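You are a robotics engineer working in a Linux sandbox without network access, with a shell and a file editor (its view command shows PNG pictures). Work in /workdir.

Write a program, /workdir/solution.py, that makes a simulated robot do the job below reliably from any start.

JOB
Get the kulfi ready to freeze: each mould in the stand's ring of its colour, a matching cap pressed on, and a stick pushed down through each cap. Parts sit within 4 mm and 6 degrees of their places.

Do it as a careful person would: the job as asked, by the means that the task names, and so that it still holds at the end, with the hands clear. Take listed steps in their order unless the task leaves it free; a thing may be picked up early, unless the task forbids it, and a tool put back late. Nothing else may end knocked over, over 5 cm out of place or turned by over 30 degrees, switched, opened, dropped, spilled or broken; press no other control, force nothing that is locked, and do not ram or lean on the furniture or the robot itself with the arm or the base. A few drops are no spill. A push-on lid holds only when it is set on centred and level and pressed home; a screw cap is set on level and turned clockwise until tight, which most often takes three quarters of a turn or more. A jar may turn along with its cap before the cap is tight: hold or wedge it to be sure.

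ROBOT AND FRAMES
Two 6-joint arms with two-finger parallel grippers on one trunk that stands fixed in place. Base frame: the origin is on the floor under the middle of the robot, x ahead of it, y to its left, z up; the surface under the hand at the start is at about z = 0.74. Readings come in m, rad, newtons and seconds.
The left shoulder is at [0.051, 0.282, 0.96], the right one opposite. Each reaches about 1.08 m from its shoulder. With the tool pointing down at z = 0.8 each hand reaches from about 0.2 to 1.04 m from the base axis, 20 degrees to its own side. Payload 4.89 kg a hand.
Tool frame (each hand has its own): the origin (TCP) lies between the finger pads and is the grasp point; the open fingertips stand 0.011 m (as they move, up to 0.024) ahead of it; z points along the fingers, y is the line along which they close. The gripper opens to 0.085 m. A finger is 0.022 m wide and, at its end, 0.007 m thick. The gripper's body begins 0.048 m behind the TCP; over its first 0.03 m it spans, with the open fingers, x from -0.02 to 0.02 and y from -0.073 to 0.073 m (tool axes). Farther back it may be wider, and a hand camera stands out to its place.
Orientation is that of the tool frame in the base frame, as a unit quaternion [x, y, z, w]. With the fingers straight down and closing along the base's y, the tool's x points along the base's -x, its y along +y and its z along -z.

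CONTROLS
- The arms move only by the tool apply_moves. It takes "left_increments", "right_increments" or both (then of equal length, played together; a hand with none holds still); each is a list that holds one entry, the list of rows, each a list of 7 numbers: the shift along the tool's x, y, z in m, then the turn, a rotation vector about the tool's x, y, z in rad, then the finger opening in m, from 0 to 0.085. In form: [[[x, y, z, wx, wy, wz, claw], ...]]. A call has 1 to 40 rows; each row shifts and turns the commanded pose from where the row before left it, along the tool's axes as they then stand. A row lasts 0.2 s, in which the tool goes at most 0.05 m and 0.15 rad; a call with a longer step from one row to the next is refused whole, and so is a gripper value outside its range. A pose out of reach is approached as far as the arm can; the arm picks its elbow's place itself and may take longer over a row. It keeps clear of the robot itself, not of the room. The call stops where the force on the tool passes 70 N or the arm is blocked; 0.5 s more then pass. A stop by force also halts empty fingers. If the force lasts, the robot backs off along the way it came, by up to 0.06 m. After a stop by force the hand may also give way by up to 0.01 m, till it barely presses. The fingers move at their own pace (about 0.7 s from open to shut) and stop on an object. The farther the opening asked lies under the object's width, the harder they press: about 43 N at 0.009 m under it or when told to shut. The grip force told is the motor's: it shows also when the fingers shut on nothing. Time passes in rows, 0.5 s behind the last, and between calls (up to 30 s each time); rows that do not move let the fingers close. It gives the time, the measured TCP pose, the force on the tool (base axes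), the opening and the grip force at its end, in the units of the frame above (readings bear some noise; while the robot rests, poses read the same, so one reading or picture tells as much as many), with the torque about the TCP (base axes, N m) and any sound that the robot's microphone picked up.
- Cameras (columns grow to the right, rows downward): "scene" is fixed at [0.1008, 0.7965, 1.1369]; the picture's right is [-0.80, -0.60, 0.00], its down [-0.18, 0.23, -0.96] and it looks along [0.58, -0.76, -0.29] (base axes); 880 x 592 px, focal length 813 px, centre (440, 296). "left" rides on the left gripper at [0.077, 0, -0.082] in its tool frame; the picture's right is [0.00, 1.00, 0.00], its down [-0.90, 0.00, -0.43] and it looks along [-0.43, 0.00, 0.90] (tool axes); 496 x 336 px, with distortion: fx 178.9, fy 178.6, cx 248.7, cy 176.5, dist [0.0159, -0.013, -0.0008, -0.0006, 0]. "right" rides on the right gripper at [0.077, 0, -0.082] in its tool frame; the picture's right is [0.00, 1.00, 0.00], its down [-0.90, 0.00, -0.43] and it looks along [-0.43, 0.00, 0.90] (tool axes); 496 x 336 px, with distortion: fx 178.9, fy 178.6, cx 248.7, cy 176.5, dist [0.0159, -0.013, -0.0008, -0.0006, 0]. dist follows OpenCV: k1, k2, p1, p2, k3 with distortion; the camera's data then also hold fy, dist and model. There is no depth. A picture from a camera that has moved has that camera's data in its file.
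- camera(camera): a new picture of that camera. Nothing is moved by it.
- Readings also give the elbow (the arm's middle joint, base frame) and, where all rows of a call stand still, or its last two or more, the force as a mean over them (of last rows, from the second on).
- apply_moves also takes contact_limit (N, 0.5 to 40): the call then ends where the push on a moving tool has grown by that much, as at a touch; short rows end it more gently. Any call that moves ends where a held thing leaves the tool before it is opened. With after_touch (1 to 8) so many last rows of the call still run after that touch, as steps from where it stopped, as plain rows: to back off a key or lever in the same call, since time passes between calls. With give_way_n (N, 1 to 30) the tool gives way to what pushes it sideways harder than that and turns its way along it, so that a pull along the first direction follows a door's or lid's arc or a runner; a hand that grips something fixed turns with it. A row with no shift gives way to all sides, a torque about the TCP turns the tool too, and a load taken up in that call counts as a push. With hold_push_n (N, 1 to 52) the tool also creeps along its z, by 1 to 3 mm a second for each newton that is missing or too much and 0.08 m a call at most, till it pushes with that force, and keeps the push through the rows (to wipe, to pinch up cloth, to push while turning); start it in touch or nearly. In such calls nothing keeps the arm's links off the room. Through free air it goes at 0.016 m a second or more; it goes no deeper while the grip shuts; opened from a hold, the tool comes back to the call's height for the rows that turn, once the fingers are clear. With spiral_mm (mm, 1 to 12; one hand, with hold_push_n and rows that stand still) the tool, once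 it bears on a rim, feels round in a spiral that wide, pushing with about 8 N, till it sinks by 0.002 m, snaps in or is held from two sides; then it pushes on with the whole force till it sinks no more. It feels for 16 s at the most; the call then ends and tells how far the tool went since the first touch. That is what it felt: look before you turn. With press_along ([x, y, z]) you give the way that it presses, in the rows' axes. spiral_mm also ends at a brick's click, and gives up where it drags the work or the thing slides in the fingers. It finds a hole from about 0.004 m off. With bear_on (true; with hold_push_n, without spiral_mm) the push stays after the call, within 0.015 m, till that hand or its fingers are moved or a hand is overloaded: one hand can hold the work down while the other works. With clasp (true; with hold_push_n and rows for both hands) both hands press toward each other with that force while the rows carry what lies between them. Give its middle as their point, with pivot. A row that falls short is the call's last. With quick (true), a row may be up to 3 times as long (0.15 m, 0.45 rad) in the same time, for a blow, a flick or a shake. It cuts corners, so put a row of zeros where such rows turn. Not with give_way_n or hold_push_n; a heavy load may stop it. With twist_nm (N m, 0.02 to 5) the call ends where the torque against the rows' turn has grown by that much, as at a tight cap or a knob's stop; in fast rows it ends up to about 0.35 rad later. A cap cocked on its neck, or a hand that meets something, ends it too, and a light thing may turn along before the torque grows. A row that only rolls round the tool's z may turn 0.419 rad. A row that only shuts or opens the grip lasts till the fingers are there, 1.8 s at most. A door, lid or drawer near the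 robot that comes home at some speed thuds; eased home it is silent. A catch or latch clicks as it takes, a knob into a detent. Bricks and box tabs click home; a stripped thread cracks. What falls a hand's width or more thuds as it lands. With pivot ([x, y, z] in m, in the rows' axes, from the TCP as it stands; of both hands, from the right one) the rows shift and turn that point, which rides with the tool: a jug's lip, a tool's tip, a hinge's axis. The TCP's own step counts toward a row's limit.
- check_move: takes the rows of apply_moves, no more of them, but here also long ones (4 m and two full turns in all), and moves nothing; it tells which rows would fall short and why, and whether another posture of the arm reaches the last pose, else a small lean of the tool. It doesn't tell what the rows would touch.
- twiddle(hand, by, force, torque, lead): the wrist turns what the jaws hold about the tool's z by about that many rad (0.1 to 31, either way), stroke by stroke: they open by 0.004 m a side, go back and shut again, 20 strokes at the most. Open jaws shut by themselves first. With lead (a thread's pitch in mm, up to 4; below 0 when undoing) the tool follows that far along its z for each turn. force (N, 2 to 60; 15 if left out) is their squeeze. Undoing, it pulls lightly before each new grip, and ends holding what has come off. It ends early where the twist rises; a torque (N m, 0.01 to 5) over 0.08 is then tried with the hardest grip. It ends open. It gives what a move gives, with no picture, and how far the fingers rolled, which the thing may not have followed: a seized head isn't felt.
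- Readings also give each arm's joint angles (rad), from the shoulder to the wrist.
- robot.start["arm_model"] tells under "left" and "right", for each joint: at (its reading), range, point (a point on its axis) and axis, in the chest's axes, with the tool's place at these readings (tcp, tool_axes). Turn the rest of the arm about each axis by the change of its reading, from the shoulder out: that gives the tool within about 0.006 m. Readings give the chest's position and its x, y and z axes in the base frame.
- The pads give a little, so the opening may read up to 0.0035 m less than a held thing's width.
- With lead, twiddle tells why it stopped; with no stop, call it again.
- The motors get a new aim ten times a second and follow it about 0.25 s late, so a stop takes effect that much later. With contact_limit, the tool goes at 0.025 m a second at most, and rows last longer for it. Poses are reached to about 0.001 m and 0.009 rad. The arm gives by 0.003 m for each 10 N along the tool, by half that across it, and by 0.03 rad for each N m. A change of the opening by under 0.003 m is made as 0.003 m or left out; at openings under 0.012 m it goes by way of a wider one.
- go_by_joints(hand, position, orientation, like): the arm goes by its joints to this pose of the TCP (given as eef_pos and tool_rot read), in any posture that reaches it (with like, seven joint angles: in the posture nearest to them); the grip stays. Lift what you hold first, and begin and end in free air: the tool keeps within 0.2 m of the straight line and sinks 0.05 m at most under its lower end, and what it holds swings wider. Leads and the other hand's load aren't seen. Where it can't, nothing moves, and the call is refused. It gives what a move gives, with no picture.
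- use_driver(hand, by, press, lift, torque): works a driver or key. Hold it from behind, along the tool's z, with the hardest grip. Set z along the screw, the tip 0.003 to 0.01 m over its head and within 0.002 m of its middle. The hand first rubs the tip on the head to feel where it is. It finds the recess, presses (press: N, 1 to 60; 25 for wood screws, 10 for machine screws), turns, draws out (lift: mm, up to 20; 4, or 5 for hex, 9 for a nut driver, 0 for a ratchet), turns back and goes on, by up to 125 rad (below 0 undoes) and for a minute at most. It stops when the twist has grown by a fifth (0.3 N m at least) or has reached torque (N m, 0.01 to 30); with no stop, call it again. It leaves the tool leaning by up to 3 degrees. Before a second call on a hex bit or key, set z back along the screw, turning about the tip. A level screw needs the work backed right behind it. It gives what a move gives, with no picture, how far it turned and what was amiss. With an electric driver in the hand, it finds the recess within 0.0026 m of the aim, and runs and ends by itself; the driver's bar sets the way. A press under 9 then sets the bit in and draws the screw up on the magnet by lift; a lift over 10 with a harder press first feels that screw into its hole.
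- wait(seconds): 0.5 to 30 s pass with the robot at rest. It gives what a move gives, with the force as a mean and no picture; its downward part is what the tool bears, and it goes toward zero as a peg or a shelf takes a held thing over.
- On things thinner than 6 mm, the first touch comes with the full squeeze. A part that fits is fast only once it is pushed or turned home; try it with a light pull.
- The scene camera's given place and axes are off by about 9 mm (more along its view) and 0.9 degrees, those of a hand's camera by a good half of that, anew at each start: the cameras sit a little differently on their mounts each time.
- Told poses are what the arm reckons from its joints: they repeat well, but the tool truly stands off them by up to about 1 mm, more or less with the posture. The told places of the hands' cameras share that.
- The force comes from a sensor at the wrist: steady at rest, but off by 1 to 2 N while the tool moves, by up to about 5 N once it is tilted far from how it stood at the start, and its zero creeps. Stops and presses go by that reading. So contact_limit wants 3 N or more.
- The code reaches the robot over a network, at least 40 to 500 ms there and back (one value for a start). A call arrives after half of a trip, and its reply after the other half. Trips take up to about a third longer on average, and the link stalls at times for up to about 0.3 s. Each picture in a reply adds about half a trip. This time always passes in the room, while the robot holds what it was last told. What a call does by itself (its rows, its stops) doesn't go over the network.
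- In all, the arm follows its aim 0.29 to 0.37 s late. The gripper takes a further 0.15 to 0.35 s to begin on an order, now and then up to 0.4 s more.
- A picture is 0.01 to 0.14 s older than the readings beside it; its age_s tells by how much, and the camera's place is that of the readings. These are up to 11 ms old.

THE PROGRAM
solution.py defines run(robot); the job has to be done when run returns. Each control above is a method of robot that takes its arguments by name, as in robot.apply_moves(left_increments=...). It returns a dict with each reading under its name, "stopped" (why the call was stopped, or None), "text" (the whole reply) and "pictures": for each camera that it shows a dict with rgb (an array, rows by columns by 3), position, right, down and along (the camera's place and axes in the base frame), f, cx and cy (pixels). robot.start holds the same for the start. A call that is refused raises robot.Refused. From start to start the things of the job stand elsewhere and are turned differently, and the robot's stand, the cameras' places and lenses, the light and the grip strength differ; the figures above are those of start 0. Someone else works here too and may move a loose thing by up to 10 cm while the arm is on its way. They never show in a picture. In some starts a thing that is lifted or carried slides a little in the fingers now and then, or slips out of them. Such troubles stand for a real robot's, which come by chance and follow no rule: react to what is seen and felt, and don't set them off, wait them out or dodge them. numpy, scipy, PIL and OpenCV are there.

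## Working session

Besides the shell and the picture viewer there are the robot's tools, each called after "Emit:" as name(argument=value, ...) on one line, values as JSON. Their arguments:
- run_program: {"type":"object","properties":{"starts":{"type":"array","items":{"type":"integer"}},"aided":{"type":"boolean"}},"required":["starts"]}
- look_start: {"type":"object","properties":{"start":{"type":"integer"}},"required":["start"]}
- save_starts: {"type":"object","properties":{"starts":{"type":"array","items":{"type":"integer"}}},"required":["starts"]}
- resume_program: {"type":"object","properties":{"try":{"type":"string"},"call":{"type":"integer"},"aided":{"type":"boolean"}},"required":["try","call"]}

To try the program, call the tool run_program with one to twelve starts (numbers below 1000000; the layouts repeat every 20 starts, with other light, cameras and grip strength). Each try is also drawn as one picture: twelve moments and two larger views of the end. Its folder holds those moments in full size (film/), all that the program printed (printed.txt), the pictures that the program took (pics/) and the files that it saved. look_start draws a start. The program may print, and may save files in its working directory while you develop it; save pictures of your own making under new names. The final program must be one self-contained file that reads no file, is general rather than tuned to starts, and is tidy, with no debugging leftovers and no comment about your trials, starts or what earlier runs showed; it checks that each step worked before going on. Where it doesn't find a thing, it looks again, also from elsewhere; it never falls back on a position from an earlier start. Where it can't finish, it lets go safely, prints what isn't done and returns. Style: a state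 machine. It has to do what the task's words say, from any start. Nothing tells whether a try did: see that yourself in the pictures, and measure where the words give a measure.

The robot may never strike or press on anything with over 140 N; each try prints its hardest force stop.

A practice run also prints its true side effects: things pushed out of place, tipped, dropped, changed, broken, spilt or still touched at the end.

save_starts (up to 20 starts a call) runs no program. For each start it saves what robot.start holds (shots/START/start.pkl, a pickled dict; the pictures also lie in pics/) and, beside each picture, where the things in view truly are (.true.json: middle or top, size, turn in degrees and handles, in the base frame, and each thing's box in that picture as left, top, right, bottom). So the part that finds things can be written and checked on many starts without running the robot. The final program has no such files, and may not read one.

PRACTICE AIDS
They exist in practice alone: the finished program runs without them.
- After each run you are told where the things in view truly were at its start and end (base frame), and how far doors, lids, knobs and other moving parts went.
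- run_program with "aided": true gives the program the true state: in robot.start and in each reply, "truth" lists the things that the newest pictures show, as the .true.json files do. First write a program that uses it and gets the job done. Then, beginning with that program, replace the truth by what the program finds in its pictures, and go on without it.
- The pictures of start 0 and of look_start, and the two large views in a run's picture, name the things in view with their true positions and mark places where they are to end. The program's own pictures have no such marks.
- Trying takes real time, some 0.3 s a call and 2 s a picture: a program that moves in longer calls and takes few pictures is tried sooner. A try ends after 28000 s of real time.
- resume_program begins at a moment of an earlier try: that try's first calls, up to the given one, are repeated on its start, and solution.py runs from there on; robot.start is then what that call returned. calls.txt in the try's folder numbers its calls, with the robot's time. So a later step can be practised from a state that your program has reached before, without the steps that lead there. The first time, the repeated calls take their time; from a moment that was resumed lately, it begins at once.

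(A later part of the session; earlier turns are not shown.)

```bash
cd /workdir; sed -n 1,260p src/e_job.py
```

```text
# ------------------------------------------------------------------ the job

class State(Enum):
    LOCATE = auto()
    CALIBRATE = auto()
    SURVEY = auto()
    SEARCH = auto()
    STUDY = auto()
    CHOOSE = auto()
    EXAMINE = auto()
    GRASP = auto()
    CARRY = auto()
    SEAT_MOULD = auto()
    PRESS_CAP = auto()
    PUSH_STICK = auto()
    CHECK = auto()
    SET_DOWN = auto()
    RECOVER = auto()
    INSPECT = auto()
    PARK = auto()
    DONE = auto()


class Job:
    TRIES_PER_ERRAND, SETBACKS_PER_STEP, SETBACKS_IN_ALL, SURVEYS_IN_VAIN = 5, 16, 60, 3

    def __init__(self, robot):
        self.robot = robot
        self.arms = [Arm(robot, "left"), Arm(robot, "right")]
        self.uncalibrated, self.out = list(self.arms), list(self.arms)
        self.scene = Scene()
        self.planner = Planner(self.scene, self.arms)
        self.views, self.leads = [], []
        self.errand, self.surveyed, self.surveys = None, None, 0
        self.setbacks, self.abandoned = Counter(), set()

    def run(self):
        state = State.LOCATE
        while state is not State.DONE:
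            try:
                state = getattr(self, state.name.lower())()
            except (Setback, self.robot.Refused) as trouble:
                print(f"{state.name.lower()}: {trouble}")
                state = self.after_setback(state)
        self.report()

    def after_setback(self, state):
        self.setbacks[(self.errand.part.kind, self.errand.ring) if self.errand else None] += 1
        if state in (State.EXAMINE, State.GRASP) and not self.errand.held:
            self.scene.phantoms.append(self.errand.part)
        excess = sum(self.setbacks.values()) - self.SETBACKS_IN_ALL
        if excess > 15:
            return State.DONE
        if state is State.PARK or (excess > 0 and not self.held):
            return State.PARK
        return State.RECOVER

    def report(self):
        undone = [f"{COLOURS[k % 3]} ring {k + 1} has no {KINDS[stage]}"
                  for k, stage in enumerate(self.stand.stages) if stage != FINISHED]
        print("Not done: " + "; ".join(undone) if undone else "Done: six moulds seated, capped and given sticks.")

    @property
    def stand(self):
        return self.scene.stand

    @property
    def kind(self):
        """The kind of part whose turn it is, or FINISHED."""
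        return min((stage for k, stage in enumerate(self.stand.stages) if k not in self.abandoned), default=FINISHED)

    @property
    def held(self):
        """The part that is in the fingers, in the tool frame, or None."""
        return self.errand.held if self.errand and self.errand.arm.holding else None

    def waiting(self):
        return [k for k, stage in enumerate(self.stand.stages) if stage == self.kind and k not in self.abandoned]

    def missing(self):
        """The colours in which parts of the present kind are not accounted for."""
        return [colour for colour in ([None] if self.kind == STICK else range(3)) if self.scene.lack(self.kind, colour) > 0]

    # ---------------------------------------------------------- looking

    def use(self, arm):
        """Make room for this arm by parking the other."""
        for other in [other for other in self.out if other is not arm]:
            home = Pose(np.array([0.40, np.sign(other.base[1]) * 0.52, self.stand.table + 0.3]), attitude(0.0))
            other.travel(home, self.scene.height() + 0.02)
            self.out.remove(other)
        self.out = [arm] if arm else []
        return arm

    def arm_for(self, point):
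        return min(self.arms, key=lambda arm: apart(arm.base, point) + 0.1 * (arm not in self.out))

    def look_from(self, arm, pose):
        """A view from this pose, shifted toward or away from the shoulder until it is within reach and clear."""
        obstacles, inward = self.scene.obstacles(), -0.01 * level(arm.outward(pose.p))
        for near in (pose.shifted(k * inward) for k in sorted(range(-25, 40), key=abs)):
            if arm.spare(near) > 0.004 and obstacles.room(*arm.spheres(near, arm.opening)).min() > 0.006:
                self.use(arm).travel(near, self.scene.height(self.held))
                return arm.look()
        raise Setback(f"a viewpoint is out of the {arm.side} hand's reach")

    def overview(self, arm, target, lean):
        return self.look_from(arm, arm.viewpoint(target, attitude(0.0, lean), self.stand.table + 0.29))

    def tour(self, stops):
        """Each arm's views of its side of the table; a stop gives x from the stand, which of two lanes, and the lean."""
        middle = self.stand.centre - PLATE_RISE * UP + 0.05 * min(self.surveys, 1) * level(2.1 * self.surveys)
        lanes = {"left": (0.04, 0.28), "right": (-0.17, -0.39)}
        return [self.overview(arm, middle + [x, lanes[arm.side][lane], 0], lean)
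                for arm in sorted(self.arms, key=lambda arm: arm not in self.out) for x, lane, lean in stops]

    def sight_stand(self, view):
        """The stand as the view shows it, or None."""
        screens = self.held.carried_to(view.tool).screens() if self.held else ()
        found, fit = fit_stand(view, self.stand, 0.0002, (4, 3, 2), screens)
        return found if fit.support > 0.55 and fit.count > 100 else find_stand(view, self.stand, screens=screens)

    def view_stand(self, arm, viewpoint):
        """A view from viewpoint() in which the stand is where it was last measured."""
        for _ in range(4):
            pose = viewpoint()
            view = self.look_from(arm, pose)
            found = self.sight_stand(view)
            steady = found and apart(found.rings(), self.stand.rings()).max() < 0.006
            found = found or self.sight_stand(self.look_from(arm, pose.shifted(0.12 * UP)))
            if not found:
                break
            self.scene.stand = found
            if steady:
                return view
        raise Setback("the stand is not to be seen")

    def measure_seated(self, view, kind, k, screens=()):
        """The part of this kind in ring k as the view shows it, or None."""
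        nominal = self.stand.seated(kind, k)
        screens = [*screens, *(drum for j in range(6) if j != k for drum in self.stand.load(j))]
        if kind == MOULD:
            return nominal if wall_tint(view, nominal, screens) > 0.7 else None
        if kind == STICK:
            return nominal if shaft_cover(view, self.stand.seated(CAP, k)) > 0.6 else None
        cap, fit = fit_part([view], nominal, (0.002, 0.002, 0.0003), 0.02, (3, 2, 1.5), screens, self.stand.backdrop(k % 3))
        return cap if fit.support > 0.5 else None

    def sight_seated(self, arm, kind, k):
        """The part of this kind in ring k as seen aslant from one side or another, or None."""
        for turn in (0.5, -0.6):
            r = attitude(arm.outward(self.stand.centre) + turn, 0.35 if kind == STICK else 0.55)
            view = self.view_stand(arm, lambda: arm.viewpoint(self.stand.rings()[k], r, self.scene.height()))
            if part := self.measure_seated(view, kind, k):
                return part
        return None

    def measure_upright(self, views, old):
        """An upright loose part measured again near where it was seen, or None."""
        if old.kind == STICK:
            part, score = refine_stick(views, old)
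            return part if score > 0.45 else None
        screens = self.stand.screens() + [drum for other in self.scene.loose for drum in other.drums()]
        backdrop = self.stand.backdrop(old.colour)
        shift, tilt = (((0.004, 0.004, 0.0002), 0.003), ((0.004, 0.004, 0.003), 0.15))[old.kind]
        part, fit = fit_part(views, old, shift, tilt, (6, 4, 3, 2, 1.5), screens, backdrop)
        last = fit_part(views[-1:], part, (0.0003,) * 3, 0.005, (1.5,), screens, backdrop)[1]
        return part if min(fit.support, last.support) > 0.35 else None

    def measure_fallen_cap(self, views, cap, lead):
        """A cap that was hunted for, turned the right way round and fitted more closely."""
        screens = self.stand.frame() + [drum for part in self.stand.parts() + self.scene.loose for drum in part.drums()]
        sides = [fit_part(views, side, (0.003,) * 3, 0.15, (5, 4, 3, 2, 1.5), screens) for side in (cap, cap.reversed())]
        fitted, fit = max(sides, key=lambda side: bore_shade(views, side[0]) + side[1].support + 0.1 * side[0].axis @ lead.axis)
        return fitted if fit.support > 0.4 else max(cap, cap.reversed(), key=lambda side: side.axis @ fitted.axis)

    def measure_held(self, view):
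        """Measure how the part sits in the fingers."""
        part = self.held.carried_to(view.tool)
        if part.kind == STICK:
            tip = held_tip(view, part)
            if tip is None:
                raise Setback("the held stick's tip is not to be seen")
            axis = unit(part.head - self.errand.hold.depth * part.axis - tip)
            part = part.placed(tip + STICK_LENGTH * axis, axis)
        else:
            part, fit = fit_part([view], part, (0.003, 0.003, 0.001), 0.03, (6, 4, 2, 1.5))
            if fit.support < 0.3:
                raise Setback(f"the held {part.name} is not to be seen")
        self.errand.held = part.held_at(view.tool)
        return part

    # ---------------------------------------------------------- handling

    def lower(self, clearance, overshoot):
        """Lower the held part to its goal; how far above it the part met something."""
        arm, held, goal = self.errand.arm, self.errand.held, self.errand.goal
        arm.travel(goal.at_height(self.scene.height(held)), self.scene.height(held))
        if not arm.feel(goal.shifted((clearance + 0.008) * UP), 5):
            goal = arm.trimmed(goal, held.foot)
            if not (arm.feel(goal.shifted((clearance + 0.002) * UP), 5) or arm.feel(goal.shifted(-overshoot * UP), 4)):
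                raise Setback(f"the {held.name} met nothing where its place should be")
        return self.short_by()

    def short_by(self):
        return self.errand.arm.pose.p[2] - self.errand.goal.p[2]

    def gauge_stick(self):
        """Touch the cap's face with the stick to learn how far it hangs out of the fingers."""
        errand, arm = self.errand, self.errand.arm
        beside = arm.aim.shifted(0.012 * UP + arm.aim.r.apply([0.0, 0.015, 0.0]))
        arm.move(arm.aim.shifted(0.012 * UP), beside, step=0.01)
        if arm.feel(beside.shifted(-0.028 * UP), 4):
            stick = errand.held.carried_to(arm.pose)
            slid = stick.foot[2] - self.stand.seated(CAP, errand.ring).head[2]
            errand.held = stick.placed(stick.head - slid * stick.axis, stick.axis).held_at(arm.pose)

    def poke_round(self):
        """Try for the cap's hole with the stick at points around the goal; whether the stick went in."""
        arm, mouth = self.errand.arm, self.errand.goal.shifted((STICK_LENGTH - STICK_PROUD) * UP)
        for offset in np.concatenate([0.002 * level(np.arange(6) * np.pi / 3), 0.004 * level(np.arange(10) * np.pi / 5)]):
            above = mouth.shifted(offset + 0.006 * UP)
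            arm.move(arm.aim.at_height(above.p[2]), above, step=0.01)
            if not arm.feel(above.shifted(-0.022 * UP), 4):
                return True
        return False

    def let_go(self):
        """Open the fingers and take the hand off the part."""
        arm, hold = self.errand.arm, self.errand.hold
        arm.grip(hold.wide)
        self.errand.held = None
        if arm.aim.p[2] < self.scene.height():
            off = arm.aim.shifted(0.035 * hold.aslant * arm.aim.back)
            arm.move(off, off.at_height(max(self.scene.height(), off.p[2] + 0.02)), step=0.015)

    # ---------------------------------------------------------- the states

    def locate(self):
        for x, y in ((0.62, 0.2), (0.7, 0.45), (0.7, -0.05), (0.5, 0.3), (0.6, -0.3)):
            view = self.overview(self.arms[int(y < 0)], np.array([x, y, self.stand.table]), 0.2)
            found = find_stand(view, self.stand, 0.01 if self.uncalibrated else 0.0002)
            if found:
                self.scene.stand = found.moved([*found.centre[:2], self.stand.centre[2], found.angle])
                if self.uncalibrated:
                    return State.CALIBRATE
                return State.CHECK if self.errand and self.errand.tries else State.SURVEY
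        raise Setback("no stand found")

    def calibrate(self):
        arm, centre = self.uncalibrated[0], self.stand.centre
        outward = arm.outward(centre)
        for base_lean in np.arange(0, 0.8, 0.1):
            poses = []
            for spin, lean, roll, rise in ((0, 0, 0, 0.125), (1.4, 0, 0, 0.125), (1.4, 0, 0.3, 0.125),
                                           (0, 0.45, 0, 0.11), (-1.4, 0, -0.3, 0.125), (-1.4, 0, 0, 0.125),
                                           (0, 0, 0, 0.185)):
                tilt = Rotation.from_rotvec(-(base_lean + lean) * level(outward + np.pi / 2))
```

```bash
cd /workdir; sed -n 261,510p src/e_job.py; cat harness.py exp_drop.py
```

```text
                axis = (tilt * Rotation.from_rotvec(roll * level(outward))).apply(UP)
                poses.append(arm.viewpoint(centre, attitude(outward + spin, 0.0, axis), centre[2] + rise))
            if min(arm.spare(pose) for pose in poses) > 0.005:
                break
        stand = solve_mount(arm, [self.look_from(arm, pose) for pose in poses], self.stand)
        if stand is None:
            raise Setback(f"the {arm.side} camera's views of the stand disagree")
        self.scene.stand = stand
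        self.uncalibrated.remove(arm)
        return State.CALIBRATE if self.uncalibrated else State.SURVEY

    def survey(self):
        """Look over the table for the parts that stand upright."""
        self.surveys = self.surveys + 1 if self.surveyed == self.kind else 0
        self.errand, self.surveyed = None, self.kind
        self.views = self.tour(((0.05, 0, 0.4), (0.13, 0, 0.14), (0.13, 1, 0.14), (0.05, 1, 0.4)))
        self.scene.card = find_card(self.views, self.stand)
        self.scene.take_stock(self.views, self.kind)
        return State.SEARCH if self.kind == STICK or self.missing() else State.CHOOSE

    def search(self):
        """Look straight down on the table, too, and gather leads to the parts that are still missing."""
        self.views += self.tour(((-0.12, 1, -0.3), (0.1, 1, -0.3), (0.1, 0, -0.3), (-0.12, 0, -0.3)))
        self.scene.take_stock(self.views, self.kind)
        self.scene.phantoms, leads = [], []
        for colour in self.missing():
            hunt = self.scene.hunt(self.views, self.kind, colour)
            found = hunt.find(self.stand.centre[:2] - [0.36, 0.6], self.stand.centre[:2] + [0.3, 0.55])
            leads += [(rating - 0.15 * sum(apart(old.p, part.middle) < 0.07 for old in self.scene.failed_grasps), part)
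                      for rating, part in found[:4] if rating > hunt.LEAD]
        self.leads = [part for _, part in sorted(leads, key=lambda lead: -lead[0])]
        return State.STUDY

    def study(self):
        """Follow up the next lead with close views."""
        self.leads = [lead for lead in self.leads if lead.colour in self.missing()]
        if not self.leads:
            return State.CHOOSE
        lead = self.leads.pop(0)
        arm = self.arm_for(lead.middle)
        views = [self.look_from(arm, arm.viewpoint(lead.middle, attitude(arm.outward(lead.middle) + turn, lean), self.scene.height()))
                 for turn, lean in ((-1.6, 0.45), (-0.5, 0.45), (0.5, 0.45), (1.6, 0.45), (0.0, -0.1), (0.0, -0.6))]
        hunt = self.scene.hunt(views, lead.kind, lead.colour)
        for rating, part in hunt.find(lead.middle[:2] - 0.09, lead.middle[:2] + 0.09)[:1]:
            if rating > hunt.PROOF:
                self.scene.enter(self.measure_fallen_cap(views, part, lead) if part.kind == CAP else part)
        return State.STUDY

    def choose(self):
        self.errand = None
        self.abandoned |= {k for k in self.waiting() if self.setbacks[self.kind, k] >= self.SETBACKS_PER_STEP}
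        if self.kind == FINISHED:
            return State.INSPECT
        if self.surveyed != self.kind:
            return State.SURVEY
        self.errand = self.planner.next_errand(self.kind, self.waiting(), self.out, self.setbacks)
        if self.errand:
            self.setbacks[self.kind, self.errand.ring] += self.errand.relay
            return State.GRASP if self.errand.part.fallen else State.EXAMINE
        if self.surveys < self.SURVEYS_IN_VAIN:
            return State.LOCATE
        self.abandoned |= set(self.waiting())
        return State.CHOOSE

    def examine(self):
        """Measure an upright part from close by, just before it is taken."""
        errand, arm, old, scene = self.errand, self.use(self.errand.arm), self.errand.part, self.scene
        arm.opening = errand.hold.wide
        if old.kind == STICK:
            views = [self.look_from(arm, arm.viewpoint(old.head - 0.03 * UP, attitude(turn, 0.6), scene.height()))
                     for turn in (-0.6, 0.6)]
        else:
            hover = errand.hold.pose(old, errand.heading).shifted(0.02 * old.axis + 0.025 * UP)
            above = hover.at_height(max(scene.height(), hover.p[2] + 0.03))
            beside = max((above.shifted(side * level(errand.heading + np.pi / 2)) for side in (-0.09, 0.09)), key=arm.spare)
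            views = [self.look_from(arm, beside)]
            arm.move(above)
            if arm.feel(hover, 6):
                raise Setback(f"the hand met something on its way to the {old.name}")
            views.append(arm.look())
        scene.loose = scene.others(old)
        part = self.measure_upright(views, old)
        if part is None or (part.kind == CAP and bore_shade(views, part) < bore_shade(views, part.reversed())):
            raise Setback(f"the {old.name} does not stand where it was seen")
        errand.part = part
        scene.loose.append(part)
        cost = self.planner.cost(arm, part, errand.hold, errand.heading, scene.obstacles(part))
        if cost > min(self.planner.best_take(arm, part, errand.hold)[0] + 1.5, IMPOSSIBLE - 1):
            self.setbacks[part.kind, errand.ring] += 1
            return State.CHOOSE
        return State.GRASP

    def grasp(self):
        errand, arm, part, hold = self.errand, self.use(self.errand.arm), self.errand.part, self.errand.hold
        far, near, goal = hold.approach(part, errand.heading)
        way, arm.opening = unit(goal.p - near.p), hold.wide
        height = max(far.p[2], self.scene.height() * (part.fallen or part.kind == STICK))
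        arm.travel(far.at_height(height), height)
        self.scene.failed_grasps.append(goal)
        if arm.feel(far, 6) or arm.feel(near, 6):
            raise Setback(f"the hand met something on its way to the {part.name}")
        touched = arm.feel(arm.trimmed(goal, np.zeros(3)).shifted(hold.probe * way), 4)
        short = (goal.p - arm.pose.p) @ way
        if short > hold.slack or (part.kind == CAP and hold.probe and short < -hold.slack):
            raise Setback(f"the fingers did not come down round the {part.name} as expected")
        held = part.held_at(arm.pose.shifted(short * way * bool(touched and hold.probe)))
        if touched:
            arm.send([arm.aim.shifted(-0.0012 * way)] * 2)
        arm.grip(hold.shut)
        if not arm.holding:
            raise Setback(f"the fingers did not close on the {part.name}")
        lifted = arm.aim.shifted(0.003 * UP + self.scene.way_out(part) if part.tilt > 0.7 else 0.02 * part.axis)
        if part.fallen and (arm.feel(lifted, 8) or arm.feel(lifted := lifted.shifted(0.08 * UP), 10)):
            raise Setback(f"the {part.name} is caught on something")
        self.scene.failed_grasps.pop()
        self.scene.loose = self.scene.others(part)
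        errand.held = held.placed(held.head * [1, 0, 1], unit(held.axis * [1, 0, 1]))
        arm.move(lifted, lifted.at_height(max(self.scene.height(errand.held), lifted.p[2])), step=0.015)
        return State.SET_DOWN if errand.relay else State.CARRY

    def carry(self):
        """Bring the part over the stand, and measure both in one view."""
        errand, arm, kind = self.errand, self.errand.arm, self.errand.part.kind
        errand.tries += 1
        heading = None

        def viewpoint():
            nonlocal heading
            for k in [errand.ring] + [k for k in self.waiting() if errand.part.colour in (None, k % 3)]:
                cost, heading = self.planner.best_put(arm, kind, k, errand.hold, 0.006)
                if cost < IMPOSSIBLE:
                    errand.ring = k
                    return self.scene.lookout(arm, attitude(heading, errand.hold.lean), errand.held)
            errand.tries = self.TRIES_PER_ERRAND
            raise Setback(f"the ring is no longer within the {arm.side} hand's reach")

        view = self.view_stand(arm, viewpoint)
        if not self.held:
            raise Setback(f"the {errand.part.name} is no longer in the hand")
        part, place = self.measure_held(view), self.stand.seated(kind, errand.ring)
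        if kind == STICK and (cap := self.measure_seated(view, CAP, errand.ring, part.screens())):
            place = place.placed(np.array([*cap.head[:2], place.head[2]]), UP)
        errand.aim_at(place, heading)
        return (State.SEAT_MOULD, State.PRESS_CAP, State.PUSH_STICK)[kind]

    def seat_mould(self):
        if not -0.006 < self.lower(0.02, 0.008) < 0.012:
            raise Setback(f"the {self.errand.part.name} did not come to rest in its ring")
        self.errand.home = True
        self.let_go()
        return State.CHECK

    def press_cap(self):
        errand, arm = self.errand, self.errand.arm
        arm.snapped = False
        if self.lower(CAP_SKIRT, 0.005) > 0.006:
            arm.spiral(4)
        if self.short_by() > 0.006:
            raise Setback(f"the {errand.part.name} did not go over its mould's rim")
        touch = arm.aim
        for depth in (0.008, 0.012, 0.016, 0.020, 0.023):
            if not arm.snapped:
                arm.send(arm.path(arm.aim, touch.shifted(-depth * UP), 0.002) + [touch.shifted(-depth * UP)] * 2)
        arm.send(arm.path(arm.aim, touch.shifted(-0.001 * UP), 0.004))
        if not arm.snapped:
            raise Setback(f"the {errand.part.name} did not snap home")
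        errand.home = True
        self.let_go()
        return State.CHECK

    def push_stick(self):
        errand, arm, stroke = self.errand, self.errand.arm, STICK_LENGTH - STICK_PROUD
        if self.lower(stroke, 0.012) > stroke - 0.016:
            if errand.tries in (1, 4):
                self.gauge_stick()
            if errand.tries in (1, 4) or not self.poke_round():
                raise Setback("the stick missed the hole in the cap")
        if self.short_by() > 0.003:
            arm.feel(arm.aim.at_height(errand.goal.p[2] - 0.012), 8)
        if self.short_by() > 0.03:
            raise Setback("the stick did not go down through the cap")
        errand.home = True
        self.let_go()
        return State.CHECK

    def check(self):
        """See whether the part is in its ring, be it put there or dropped."""
        errand, kind, k = self.errand, self.errand.part.kind, self.errand.ring
        errand.tries = 0
        part = self.sight_seated(errand.arm, kind, k)
        if part is None:
            print(f"check: the {errand.part.name} is not seen in its ring")
            self.setbacks[kind, k] += 1
            return State.SURVEY
        if errand.home or kind == STICK:
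            self.stand.stages[k] += 1
            self.surveys = 0
        else:
            self.scene.loose.append(part)
        return State.CHOOSE

    def set_down(self):
        """Lay the held part on a free spot, or else put it back where it came from."""
        errand, arm, part = self.errand, self.errand.arm, self.errand.part
        errand.tries = max(errand.tries, self.TRIES_PER_ERRAND) + 1
        cost, heading, place = self.planner.best_rest(arm, part, errand.hold)
        if cost >= IMPOSSIBLE:
            heading, place = errand.heading, part
        errand.aim_at(place, heading)
        arm.travel(errand.goal.at_height(self.scene.height(errand.held)), self.scene.height(errand.held))
        arm.feel(errand.goal.shifted(-0.014 * UP), 4)
        if not self.held:
            raise Setback(f"the {part.name} is no longer in the hand")
        self.let_go()
        self.errand, self.leads = None, [place] * place.fallen
        self.scene.loose += [place] * (not place.fallen)
        return State.STUDY

    def recover(self):
        errand = self.errand
        if self.held and errand.tries < self.TRIES_PER_ERRAND + 2:
            errand.arm.move(errand.arm.aim.at_height(max(self.scene.height(self.held), errand.arm.aim.p[2])), step=0.015)
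            return State.SET_DOWN if errand.relay or errand.tries >= self.TRIES_PER_ERRAND else State.CARRY
        if self.held:
            errand.arm.feel(errand.arm.aim.at_height(self.stand.table), 4)
        if errand:
            self.let_go()
        return State.LOCATE

    def inspect(self):
        """Look at each finished ring once more; one that shows no stick is taken up again."""
        arm = self.arm_for(self.stand.centre)
        for k, stage in enumerate(self.stand.stages):
            if stage == FINISHED and not self.sight_seated(arm, STICK, k):
                self.stand.stages[k] = CAPPED
                self.setbacks[STICK, k] += self.SETBACKS_PER_STEP // 2
        return State.PARK if self.kind == FINISHED else State.SURVEY

    def park(self):
        self.use(None)
        return State.DONE


def run(robot):
    Job(robot).run()


# ---- development harness
import pickle as _pk, time as _tm, traceback as _tb
np.set_printoptions(precision=4, suppress=True, linewidth=200)
_LOG, _TXT, _J = [], [], []
def _n(*a): _TXT.append(' '.join(('%.4g' % x) if isinstance(x, float) else str(x) for x in a))
def _mm(v): return '[' + ' '.join('%.1f' % (1000 * x) for x in np.ravel(v)) + ']'
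def _look(self):
    r = self.robot.camera(camera=self.side); pic = dict(r['pictures'][self.side]); v = View(pic, self)
    pic['rgb'] = cv2.imencode('.png', np.asarray(pic['rgb']))[1]; j = _J[0]; e = j.errand
    pt = lambda p: p and (p.kind, p.colour, p.head, p.axis, p.fallen)
    _LOG.append(dict(tag=_J[1], cam=self.side, pic=pic, truth=r.get('truth'), p=self.pose.p, q=self.pose.r.as_quat(), w=float(self.reading('grip_width')), t=self.reply['clock'],
        mount=self.mount, balance=self.balance, stand=(j.stand.centre, j.stand.angle, list(j.stand.stages)), part=e and pt(e.part), held=e and pt(e.held), ring=e and e.ring, loose=[pt(p) for p in j.scene.loose]))
    _J[2] = r.get('truth') or []
    _n('  look', len(_LOG) - 1, self.side, self.pose.p); return v
Arm.look = _look
def _err(p):
    T = [t for t in _J[2] if t['name'].endswith('kulfi ' + KINDS[p.kind])]
    if not T: return ''
    c = p.head - p.axis * (0.049, 0.0025, 0.0625)[p.kind]
    t = min(T, key=lambda t: np.linalg.norm(np.array(t['centre']) - c)); d = c - t['centre']
    return 'err ' + _mm(d) + ' ttilt %s' % t['tilt'] if np.linalg.norm(d) < 0.025 else ''
def _wrap(name, say, cls=None):
    f = getattr(cls, name) if cls else globals()[name]
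    def g(*a, **k):
        r = f(*a, **k); s = say(r, *a)
        if s: _n('   ', name, *s)
        return r
    setattr(cls, name, g) if cls else globals().__setitem__(name, g)
_wrap('fit_part', lambda r, v, p, *a: _J[1] not in ('survey', 'search') and (len(v), r[0].name, 'sup %.2f/%d' % (r[1].support, r[1].count), r[0].head, 'd', _mm(r[0].head - p.head), 'tilt %.1f' % np.degrees(r[0].tilt), _err(r[0])))
_wrap('fit_stand', lambda r, v, s, *a: _J[1] != 'calibrate' and ('sup %.2f/%d' % (r[1].support, r[1].count), r[0].centre, 'd', _mm(r[0].centre - s.centre), '%.1f' % np.degrees(r[0].angle - s.angle)))
_wrap('refine_stick', lambda r, v, s, *a: (len(v), '%.2f' % r[1], r[0].head, 'd', _mm(r[0].head - s.head), _err(r[0])))
_wrap('held_tip', lambda r, v, s: ('None',) if r is None else ('d', _mm(v.tool.r.inv().apply(r - s.foot))))
_wrap('solve_mount', lambda r, a, *_: (a.side, r and r.centre, _mm(a.mount)))
_wrap('find_discs', lambda r, v, k, *a: (KINDS[k], *[p.name[0] for p in r]))
_wrap('find_sticks', lambda r, *a: (len(r),))
_wrap('find_lodgers', lambda r, *a: [p.name for p in r])
_wrap('shaft_cover', lambda r, *a: ('%.2f' % r,))
_wrap('bore_shade', lambda r, *a: ('%.2f' % r,))
_ps = lambda p: '%s mid %s axis %s tilt %.0f%s %s' % (p.name, np.round(p.middle, 3), np.round(p.axis, 2), np.degrees(p.tilt), ' FALLEN' * p.fallen, _err(p))
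_wrap('find', lambda r, *a: ['\n        %.2f %s' % (x, _ps(p)) for x, p in r[:5]], Hunt)
_wrap('enter', lambda r, s, p: (_ps(s.loose[-1]),), Scene)
_wrap('aim_at', lambda r, e, p, h: (_ps(p), 'back', e.goal.back), Errand)
_wrap('search', lambda r, j: ['TRUTH'] + ['%s %s %s;' % (t['name'].replace('kulfi ', ''), t['centre'], t.get('tilt')) for t in _alltruth(_LOG[-16:]) if t.get('tilt', 0) > 8], Job)
def _alltruth(es):
    T = {}
    for e in es:
        for t in e['truth'] or []: T[t['name'], tuple(np.round(t['centre'], 2))] = t
    return T.values()
_wrap('feel', lambda r, a, g, l: (r, a.pose.p, 'left', _mm(a.pose.p - g.p), 'F', a.reading('contact_force')), Arm)
_wrap('spiral', lambda r, a, w: (a.pose.p, a.reading('contact_force'), a.reply['text'][-300:].replace('\n', '|')), Arm)
_wrap('grip', lambda r, a, o: (o, float(a.reading('grip_width')), float(a.reading('finger_force'))), Arm)
_wrap('trimmed', lambda r, a, g, p: (_mm(r.p - g.p),), Arm)
_wrap('measure_held', lambda r, j, v: (_mm(j.errand.held.head), _mm(j.errand.held.foot), 'w', v.gap, _err(r)), Job)
_wrap('choose', lambda r, j: j.errand and (j.errand.arm.side, _ps(j.errand.part), 'ring', j.errand.ring, 'lean', j.errand.hold.lean, 'depth', j.errand.hold.depth, 'shut', j.errand.hold.shut, 'RELAY' * j.errand.relay, 'back', j.errand.hold.pose(j.errand.part, j.errand.heading).back), Job)
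_wrap('send', lambda r, a, p: (a.reply.get('heard') or (r and 'was asked' not in r) or np.linalg.norm(a.reading('contact_force')) > 12) and (a.reply.get('heard'), r, a.pose.p, a.reading('contact_force')), Arm)
_wrap('wall_tint', lambda r, *a: _J[1] not in ('survey', 'search') and ('%.2f' % r,))
_send = Arm.send
def _send2(self, poses, **k):
    a = self.aim
    try: return _send(self, poses, **k)
    except Setback:
        _n('    SLIP from', a.p, 'at', self.pose.p, 'to', poses[-1].p, self.reply.get('heard'), self.reply['clock']); print('slip at', np.round(self.pose.p, 3)); raise
Arm.send = _send2
def _state(name):
    f = getattr(Job, name)
    def g(self):
        _J[1] = name; _n(name.upper(), 't', max(a.reply['clock'] for a in self.arms), 'call', _C[0])
        try: return f(self)
        except Exception as e: _n('!!', repr(e)); raise
    setattr(Job, name, g)
for _s in State:
    if _s is not State.DONE: _state(_s.name.lower())
_C = [0]
class _Rob:
    def __init__(s, r): s._r = r
    def __getattr__(s, n):
        x = getattr(s._r, n)
        if n in ('apply_moves', 'camera', 'wait', 'go_by_joints'): _C[0] += 1
        return x
def run(robot):
    import resource
    j = Job(_Rob(robot)); _J[:] = [j, '', []]; t0 = _tm.time(); c0 = _tm.process_time()
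    try: j.run()
    except Exception: print(_tb.format_exc()[-900:])
    _n('stages', j.stand.stages, dict(j.setbacks)); _n('real', _tm.time() - t0, 'cpu', _tm.process_time() - c0, 'MB', resource.getrusage(0).ru_maxrss // 1024)
    open('log.txt', 'w').write('\n'.join(_TXT) + '\n'); _pk.dump(_LOG, open('log.pkl', 'wb'))

# ---- drop experiment
_D = dict(left=None, p=__P__, rng=np.random.default_rng())
_send3 = Arm.send
def _send4(self, poses, **k):
    e = _J[0].errand
    if _D['left'] is not None and e and e.held and not k.get('hold_push_n'):
        pts = np.array([self.aim.p] + [p.p for p in poses]); run_ = np.cumsum(np.linalg.norm(np.diff(pts, axis=0), axis=1))
        if run_[-1] > _D['left']:
            i = int(np.argmax(run_ > _D['left'])); _D['left'] = None
            poses = poses[:i + 3]; rows, last = [], self.aim; wide = float(self.reading('grip_width')) + 0.009
            for j, pose in enumerate(poses):
                rows.append([*last.inner(pose.p).tolist(), *(last.r.inv() * pose.r).as_rotvec().tolist(), float(self.opening) if j < i else max(wide, 0.016)]); last = pose
            self.reply = self.robot.apply_moves(**{f"{self.side}_increments": [rows]}); self.aim = last; self.opening = max(wide, 0.016)
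            self.reply = self.robot.wait(seconds=1.0)
            _n('    DROP', e.part.name, 'at', poses[i].p, self.reply.get('heard'), self.reply['clock'])
            raise Setback('drop')
        _D['left'] -= run_[-1]
    return _send3(self, poses, **k)
Arm.send = _send4
_grasp0 = Job.grasp
def _grasp1(self):
    k = self.errand.part.kind
    _D['left'] = _D['rng'].uniform(*((0.09, 0.5), (0.05, 0.55), (0.11, 0.55))[k]) if _D['rng'].random() < _D['p'][k] else None
    return _grasp0(self)
Job.grasp = _grasp1
__X__
```

```bash
cd /workdir; ls runs | tr '\n' ' '; echo; for f in runs/*/log.txt; do grep -H "SLIP" $f | sed 's/runs.//; s/.log.txt: */ /' | cut -c1-170; done; cat story.py; cat bench.py
```

```text
002_start5 003_start0 004_start10 005_start10 006_start10 007_start10 008_start0 008_start10 008_start20 008_start3 008_start4 008_start6 008_start7 008_start9 009_start105 009_start111 009_start116 010_start0 011_start0 011_start21 011_start22 011_start25 011_start28 011_start31 011_start33 011_start35 011_start37 011_start38 012_start41 012_start42 012_start43 012_start44 012_start45 012_start46 013_start47 013_start48 013_start49 013_start50 013_start52 013_start54 014_start0 015_start61 015_start62 015_start63 015_start68 015_start72 015_start73 016_start60 016_start64 016_start65 016_start66 016_start67 016_start69 016_start70 016_start71 
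011_start0 SLIP from [0.632  0.1672 0.9908] at [0.6321 0.1672 0.8882] to [0.632  0.1672 0.8758] None 117
011_start0 SLIP from [ 0.6889 -0.1572  0.8631] at [ 0.6897 -0.157   1.0182] to [ 0.6889 -0.1572  1.0316] thud 1549
011_start25 SLIP from [ 0.7896 -0.23    1.032 ] at [ 0.7124 -0.0354  1.0322] to [0.6521 0.11   1.032 ] thud 1016
011_start35 SLIP from [ 0.5631 -0.2226  0.9255] at [ 0.5779 -0.142   0.9253] to [0.6445 0.2178 0.9255] thud 762.6
011_start37 SLIP from [0.6419 0.486  0.8459] at [0.6421 0.485  0.9216] to [0.6419 0.486  0.9895] None 252.4
011_start37 SLIP from [ 0.8046 -0.1309  1.0331] at [0.6746 0.1088 1.0343] to [0.628  0.1927 1.0331] thud 938.5
011_start38 SLIP from [ 0.5823 -0.2218  0.7832] at [ 0.5836 -0.2277  0.8743] to [ 0.5832 -0.2274  0.9255] None 582.2
011_start38 SLIP from [ 0.7404 -0.0353  0.863 ] at [ 0.741  -0.035   0.9552] to [ 0.7404 -0.0353  1.0041] None 836
012_start41 SLIP from [0.5432 0.5598 0.8453] at [0.5428 0.5589 0.9343] to [0.5432 0.5598 0.9886] None 396.2
012_start41 SLIP from [0.5408 0.5583 0.8454] at [0.5415 0.5583 0.9316] to [0.5408 0.5583 0.9894] None 594.9
015_start62 SLIP from [0.5925 0.4918 0.8452] at [0.5928 0.4918 0.9391] to [0.5925 0.4918 0.9887] None 228.6
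015_start68 SLIP from [0.5881 0.5681 0.8461] at [0.5885 0.5679 0.9899] to [0.5881 0.5681 0.9898] thud 149.9
015_start72 SLIP from [0.7769 0.5109 0.8462] at [0.7765 0.5105 0.9083] to [0.7769 0.5109 0.9897] None 125
015_start72 SLIP from [ 0.79   -0.0196  0.7878] at [ 0.791  -0.0209  0.9277] to [ 0.7903 -0.0199  0.9281] thud 867.2
016_start60 SLIP from [0.5433 0.386  0.8454] at [0.5432 0.3859 0.9218] to [0.5433 0.386  0.9893] None 1238
016_start64 SLIP from [0.6184 0.1887 0.9811] at [0.6175 0.1875 0.968 ] to [0.6184 0.1887 0.8891] None 2439
016_start66 SLIP from [0.5468 0.3194 0.8456] at [0.5475 0.3192 0.8969] to [0.5468 0.3194 0.9894] None 174.2
016_start66 SLIP from [ 0.6095 -0.0073  0.7833] at [ 0.6085 -0.0005  0.9085] to [ 0.6099 -0.0012  0.9257] thud 776.9
016_start66 SLIP from [ 0.6888 -0.1584  1.0311] at [0.5623 0.0382 1.0301] to [0.5219 0.1009 1.0311] thud 1458
016_start66 SLIP from [ 0.3803 -0.0238  0.7686] at [ 0.3795 -0.0241  0.7939] to [ 0.3803 -0.0238  0.8486] None 2572
016_start67 SLIP from [0.841  0.6074 0.778 ] at [0.8411 0.6078 0.8284] to [0.841  0.6074 0.858 ] None 246.4
016_start67 SLIP from [0.5418 0.5597 0.8453] at [0.5422 0.559  0.9072] to [0.5418 0.5597 0.9888] None 429.3
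016_start70 SLIP from [0.5641 0.2766 0.8641] at [0.5644 0.2757 0.8679] to [0.5641 0.2766 0.8641] None 344.4
016_start71 SLIP from [0.6785 0.0081 0.9252] at [0.7343 0.2612 0.9251] to [0.7518 0.3447 0.9252] thud 1077
import sys,re
f=sys.argv[1]; a=int(sys.argv[2]) if len(sys.argv)>2 else 0; b=int(sys.argv[3]) if len(sys.argv)>3 else 10**9
L=open(f+'/log.txt').read().split('\n'); st=''; last=None; rep=0
for i,l in enumerate(L):
    if re.match(r'^[A-Z_]+ t',l): st=l.split()[0]; call=l.split()[-1]
    if not a<=i<b: continue
    o=None
    if 'DROP' in l or 'SLIP' in l or l.startswith('!!') or 'Trace' in l or l.startswith('stages') or l.startswith('check:') or l.startswith('Not') or l.startswith('Done'): o=l.strip()
    elif 'search TRUTH' in l: o=l.strip().replace('search ','')
    elif ' enter ' in l: o=l.strip() if 'cap' in l else '  enter'
    elif ' choose ' in l and ('FALLEN' in l or 'RELAY' in l): o=re.sub(r'mid.*?tilt','tilt',l.strip(),count=1)
    elif l.strip()=='find' and st=='STUDY': o='  study> '+L[i+1].strip() if L[i+1].startswith('        ') else '  study> none'
    if o and (o.startswith('check:') or "('drop')" in o or o==last or o=='TRUTH'): continue
    if o: last=o
    if o: print(i,'c'+call,re.sub(r'\s+',' ',o)[:190])
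"""cases from the recorded drop runs: (run, kind, colour, truth, search idx, study idx, reference idx)"""
from dev import *
import time
def cases(d):
    L=pickle.load(open(d+'/log.pkl','rb')); runs_=[]
    for i,e in enumerate(L):
        t='survey' if e['tag']=='search' else e['tag']
        if runs_ and runs_[-1][0]==t and not (t=='study' and len(runs_[-1][1])==6) and not (e['tag']=='survey' and L[i-1]['tag']=='search'): runs_[-1][1].append(i)
        else: runs_.append((t,[i]))
    ref=None; out=[]
    for t,I in runs_:
        if t not in('survey','study'): continue
        st=L[I[0]]['stand'][2]
        T=[x for x in alltruth([L[i] for i in I],'kulfi') if 'stand' not in x['name'] and x.get('tilt',0)>20]
        if t=='survey' and len(I)==16 and ref is None and 3 not in st and st.count(2)>=4 and not [x for x in T if 'stick' in x['name']]: ref=I
        if t=='study' and len(I)==6 or t=='survey' and len(I)==16:
            for x in T:
                kind=[k for k in range(3) if x['name'].endswith(KINDS[k])][0]; col=None if kind==2 else COLOURS.index(x['name'].split()[0])
                out.append(dict(d=d,t=t,kind=kind,colour=col,c=np.array(x['centre']),tilt=x['tilt'],I=I,ref=ref,stages=st))
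    return out,L
def views(L,I):
    for i in I:
        if L[i]['pic']['rgb'].ndim<3: L[i]['pic']['rgb']=cv2.imdecode(L[i]['pic']['rgb'],1)
    return [rv(L[i]) for i in I]
def aimed(V,c):
    return sum(v.sees(v.project(c)) and np.linalg.norm(v.project(c)-v.project(v.tool.outer(Arm.LENS+Arm.SWEET_SPOT*.2)))<110 for v in V)>=5
def centre(p): return p.head-p.axis*(0.049,0.0025,0.0625)[p.kind]
```

```bash
cd /workdir; cat dev.py ed.py; cat t22.py t24.py t30.py t32.py
```

```text
import pickle,cv2,numpy as np,glob,sys
from mont import mont
np.set_printoptions(precision=4,suppress=True,linewidth=220)
def load(d):
    L=pickle.load(open(glob.glob(d if '/' in d else f'runs/*_start{d}')[-1]+'/log.pkl','rb'))
    for e in L:
        if 'pic' in e and e['pic']['rgb'].ndim<3: e['pic']['rgb']=cv2.imdecode(e['pic']['rgb'],1)
    return L
def bgr(e): return np.ascontiguousarray(e['pic']['rgb'][...,::-1])
import os
exec(''.join(open('/workdir/src/'+f).read() for f in sorted(os.listdir('/workdir/src')) if f.endswith('.py')))
class FakeArm:
    def __init__(s): s.mount=np.zeros(6); s.balance=np.ones(3)
    def reading(s,n): return s.w
    def view(s,e):
        if 'state' in e:
            h=e['cam']; st=e['state']; e.update(p=np.array(st[h+'_eef_pos']),q=st[h+'_tool_rot'],w=st[h+'_grip_width'],truth=st.get('truth'))
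        s.pose=Pose(e['p'],Rotation.from_quat(e['q'])); s.w=e['w']; v=View(e['pic'],s); v.e=e; return v
def truth(e,n): return [t for t in e['truth'] if n in t['name']]
def tintpic(v):
    t=v.tints; im=t[...,0:1]*[255,0,255]+t[...,1:2]*[0,255,0]+t[...,2:3]*[0,140,255]+t[...,3:4]*[110,110,110]
    im=im.clip(0,255); return im.astype(np.uint8)
def masked(v):
    im=bgr(v.e).copy(); c=cv2.Canny(v.clear*255,50,100)>0; im[c]=[0,0,255]; return im
def calibrated(L):
    out={}
    for h in('left','right'):
        A=FakeArm(); V=[A.view(e) for e in L if e['cam']==h and e['tag']=='cal']
        A.stand=solve_mount(A,V,Stand(np.array([0,0,TABLE_HEIGHT+PLATE_RISE]),0.5)); out[h]=A
    return out
def overlay(v,contours,drums=(),c=None,half=45,sc=5):
    px=np.concatenate([v.project(k.points)[~blocked(drums,v.place,k.points)[0]&~blocked(k.own,v.place,k.points)[1]] for k in contours]); c=(px.mean(0) if c is None else v.project(c)).round().astype(int)
    im=cv2.copyMakeBorder(bgr(v.e),200,200,200,200,0)[c[1]+200-half:c[1]+200+half,c[0]+200-half:c[0]+200+half]
    im=cv2.resize(im,None,fx=sc,fy=sc,interpolation=cv2.INTER_CUBIC)
    for p in px: cv2.circle(im,tuple((((p-c+half+.5)*sc-.5)).round().astype(int)),1,(255,255,0),-1)
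    return im
def rv(e):
    A=FakeArm(); A.mount=e['mount']; A.balance=e['balance']; v=A.view(e); v.stand=Stand(*e['stand'])
    v.held=e['held'] and Part(*e['held']).carried_to(v.tool); v.part=e['part'] and Part(*e['part']); v.loose=[Part(*p) for p in e['loose']]; return v
def crop(v,c,half=40,sc=5,pts=()):
    c=np.round(v.project(c)).astype(int)
    im=cv2.copyMakeBorder(bgr(v.e),300,300,300,300,0)[c[1]+300-half:c[1]+300+half,c[0]+300-half:c[0]+300+half]
    im=cv2.resize(im,None,fx=sc,fy=sc,interpolation=cv2.INTER_CUBIC)
    for p,col in pts:
        for q in np.atleast_2d(v.project(p)): cv2.circle(im,tuple((((q-c+half+.5)*sc-.5)).round().astype(int)),2,col,-1)
    return im
def alljob():
    g=globals(); exec(open('/workdir/src/c_arm.py').read()+open('/workdir/src/d_plan.py').read()+open('/workdir/src/e_job.py').read(),g)
def lines(d): return open(d+'/log.txt').read().split('\n')
def vecs(l):
    import re; return [np.array(x.split(),float) for x in re.findall(r'\[([^\]]*)\]',l)]
def surveys(d,tags=('survey',)):
    """groups of consecutive survey(+search) views"""
    L=load(d); out=[]; cur=[]
    for e in L:
        if e['tag'] in tags: cur.append(e)
        elif cur: out.append(cur); cur=[]
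    if cur: out.append(cur)
    return out
def alltruth(es,n):
    T=[]
    for e in es:
        for t in truth(e,n):
            if not any(t['name']==u['name'] and np.linalg.norm(np.subtract(t['centre'],u['centre']))<0.004 for u in T): T.append(t)
    return T
def sub(f,a,b):
    f='/workdir/'+f; s=open(f).read(); assert s.count(a)==1,(f,s.count(a),a); open(f,'w').write(s.replace(a,b))
from dev import *
import time
class R:
    start=pickle.load(open('shots/0/start.pkl','rb'))
arms=[Arm(R,'left'),Arm(R,'right')]
if __name__=='__main__':
  # last stick, fallen flat at the free spot: which rings can be served?
  for sx,sy in ((0.54,0.10),(0.54,0.31),(0.73,0.1),(0.73,0.31),(0.63,0.2)):
    out=[]
    for k in range(6):
        S=Scene(); S.stand=Stand(np.array([sx,sy,0.818]),0.3,[3]*6); S.stand.stages[k]=2; P=Planner(S,arms)
        S.card=[Drum(np.array([sx+0.185,y,0.74]),unit(np.array([.45,0,1])),0.014,0,0.28) for y in np.arange(sy-.2,sy+.2,.015)]
        h=[h for h in FALLEN_HOLDS[STICK] if h.final and h.aslant][0]
        out.append(' / '.join('%6.1f'%P.best_put(a,STICK,k,h)[0] for a in arms))
    print(sx,sy,' | '.join(out))
    out=[]
    for k in range(6):
        S=Scene(); S.stand=Stand(np.array([sx,sy,0.818]),0.3,[1]*6); S.stand.stages[k]=0; P=Planner(S,arms)
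        h=[h for h in FALLEN_HOLDS[MOULD] if h.lean==0.75][0]
        out.append(' / '.join('%6.1f'%P.best_put(a,MOULD,k,h)[0] for a in arms))
    print('   mould ',' | '.join(out))
from t22 import *
from collections import Counter
ps=lambda p:'%s mid %s axis %s tilt %.0f'%(p.name,p.middle.round(3),p.axis.round(2),np.degrees(p.tilt))
def plan(S,kind):
    P=Planner(S,arms); rings=[k for k in range(6) if S.stand.stages[k]<=kind]
    for p in [p for p in S.loose if p.fallen]:
        t0=time.time(); H=FALLEN_HOLDS[kind]
        e=P.direct_errand([p],H,rings,[],Counter()) or P.relay_errand([p],H,rings)
        print('    ',ps(p),'->',e and (e.arm.side,'relay'*e.relay,e.hold.lean,e.hold.depth,e.hold.pose(e.part,e.heading).back.round(2),round(P.best_take(e.arm,e.part,e.hold)[0],1)),'%.1fs'%(time.time()-t0))
for d,j in (('48',2),('52',3),('54',3)):
    G=surveys('runs/013_start'+d,('survey','search')); S=Scene()
    for g in (G[0],G[j],G[-1]):
        V=[rv(e) for e in g[:16]]; S.stand=V[0].stand; S.stand.stages=[min(s,2) for s in S.stand.stages]; S.card=find_card(V[:8],S.stand); S.take_stock(V,min(S.stand.stages))
    T=[(t['centre'],t['tilt']) for t in alltruth(g,'kulfi stick') if t['tilt']>5]; print(d,S.stand.stages,T,len(S.reference.views),S.lack(2,None))
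    t0=time.time(); f=S.hunt(V,2,None).find(S.stand.centre[:2]-[.36,.6],S.stand.centre[:2]+[.3,.55]); print('%.0fs'%(time.time()-t0))
    for r,p in f: print('  %.2f'%r,ps(p))
    for r,p in f:
        if r>0.4: S.enter(p)
    plan(S,2)
from bench import *
for d in sys.argv[1:]:
    C,L=cases('runs/016_start'+d); seen=set(); R=None
    for c in C:
        key=(c['t'],tuple((c['c']/0.02).round()))
        if c['kind']!=2 or key in seen or c['t']!='survey': continue
        seen.add(key); V=views(L,c['I']); S=Scene(); S.stand=V[-1].stand
        if R is None: RV=views(L,c['ref']); R=StickHunt(RV,RV[-1].stand,RV[-1].stand.parts()+RV[-1].loose)
        S.take_stock(V,2); t0=time.time()
        H=StickHunt(V,S.stand,S.stand.parts()+S.loose,R); m=S.stand.centre[:2]
        def show(f): return ' '.join('%.2f%s'%(r,'*'*int(np.linalg.norm(p.middle-c['c'])<0.03)) for r,p in f[:6])
        print(d,c['I'][0],c['c'],c['tilt'],'lack',S.lack(2,None),'| wide',show(H.find(m-[.36,.6],m+[.3,.55])),'| near',show(H.find(m-.17,m+.17)),'%.0fs'%(time.time()-t0),flush=True)
from bench import *
for d,i0 in (('70',190),('60',366)):
    C,L=cases('runs/016_start'+d); c=[c for c in C if c['I'][0]==i0 and c['kind']==2][0]
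    V=views(L,c['I']); S=Scene(); S.stand=V[-1].stand; RV=views(L,c['ref']); R=StickHunt(RV,RV[-1].stand,RV[-1].stand.parts()+RV[-1].loose)
    S.take_stock(V,2); H=StickHunt(V,S.stand,S.stand.parts()+S.loose,R)
    A=level(np.radians(np.arange(0,180,2.))); M=np.tile(c['c'],(90,1)); r=H.rate(M,A); r_,m,a=evolve(H.rate,M,A,0.002,0.03)
    print(d,r.max(),r_,m,a)
    t,n=H.ridges(m[None],a[None]); print('total',t.round(1),'\ncount',n,'\nold',*[x.round(1) for x in R.ridges(m[None],a[None])])
    ims=[]
    for k,v in enumerate(V):
        h=StickHunt([v],S.stand,S.stand.parts()+S.loose,R); t,n=h.ridges(m[None],a[None])
        if n.sum()>2:
            print(k,np.where(n,(t+0*n).round(2),-1)[0]); im=crop(v,m,60,3,[(m+a*np.array([[-.0625],[.0625]]),(255,255,0))]); cv2.putText(im,str(k),(4,14),0,0.5,(0,255,255),1); ims.append(im)
    if d=='70': mont(ims[:8],4,'pics/m.png')
```

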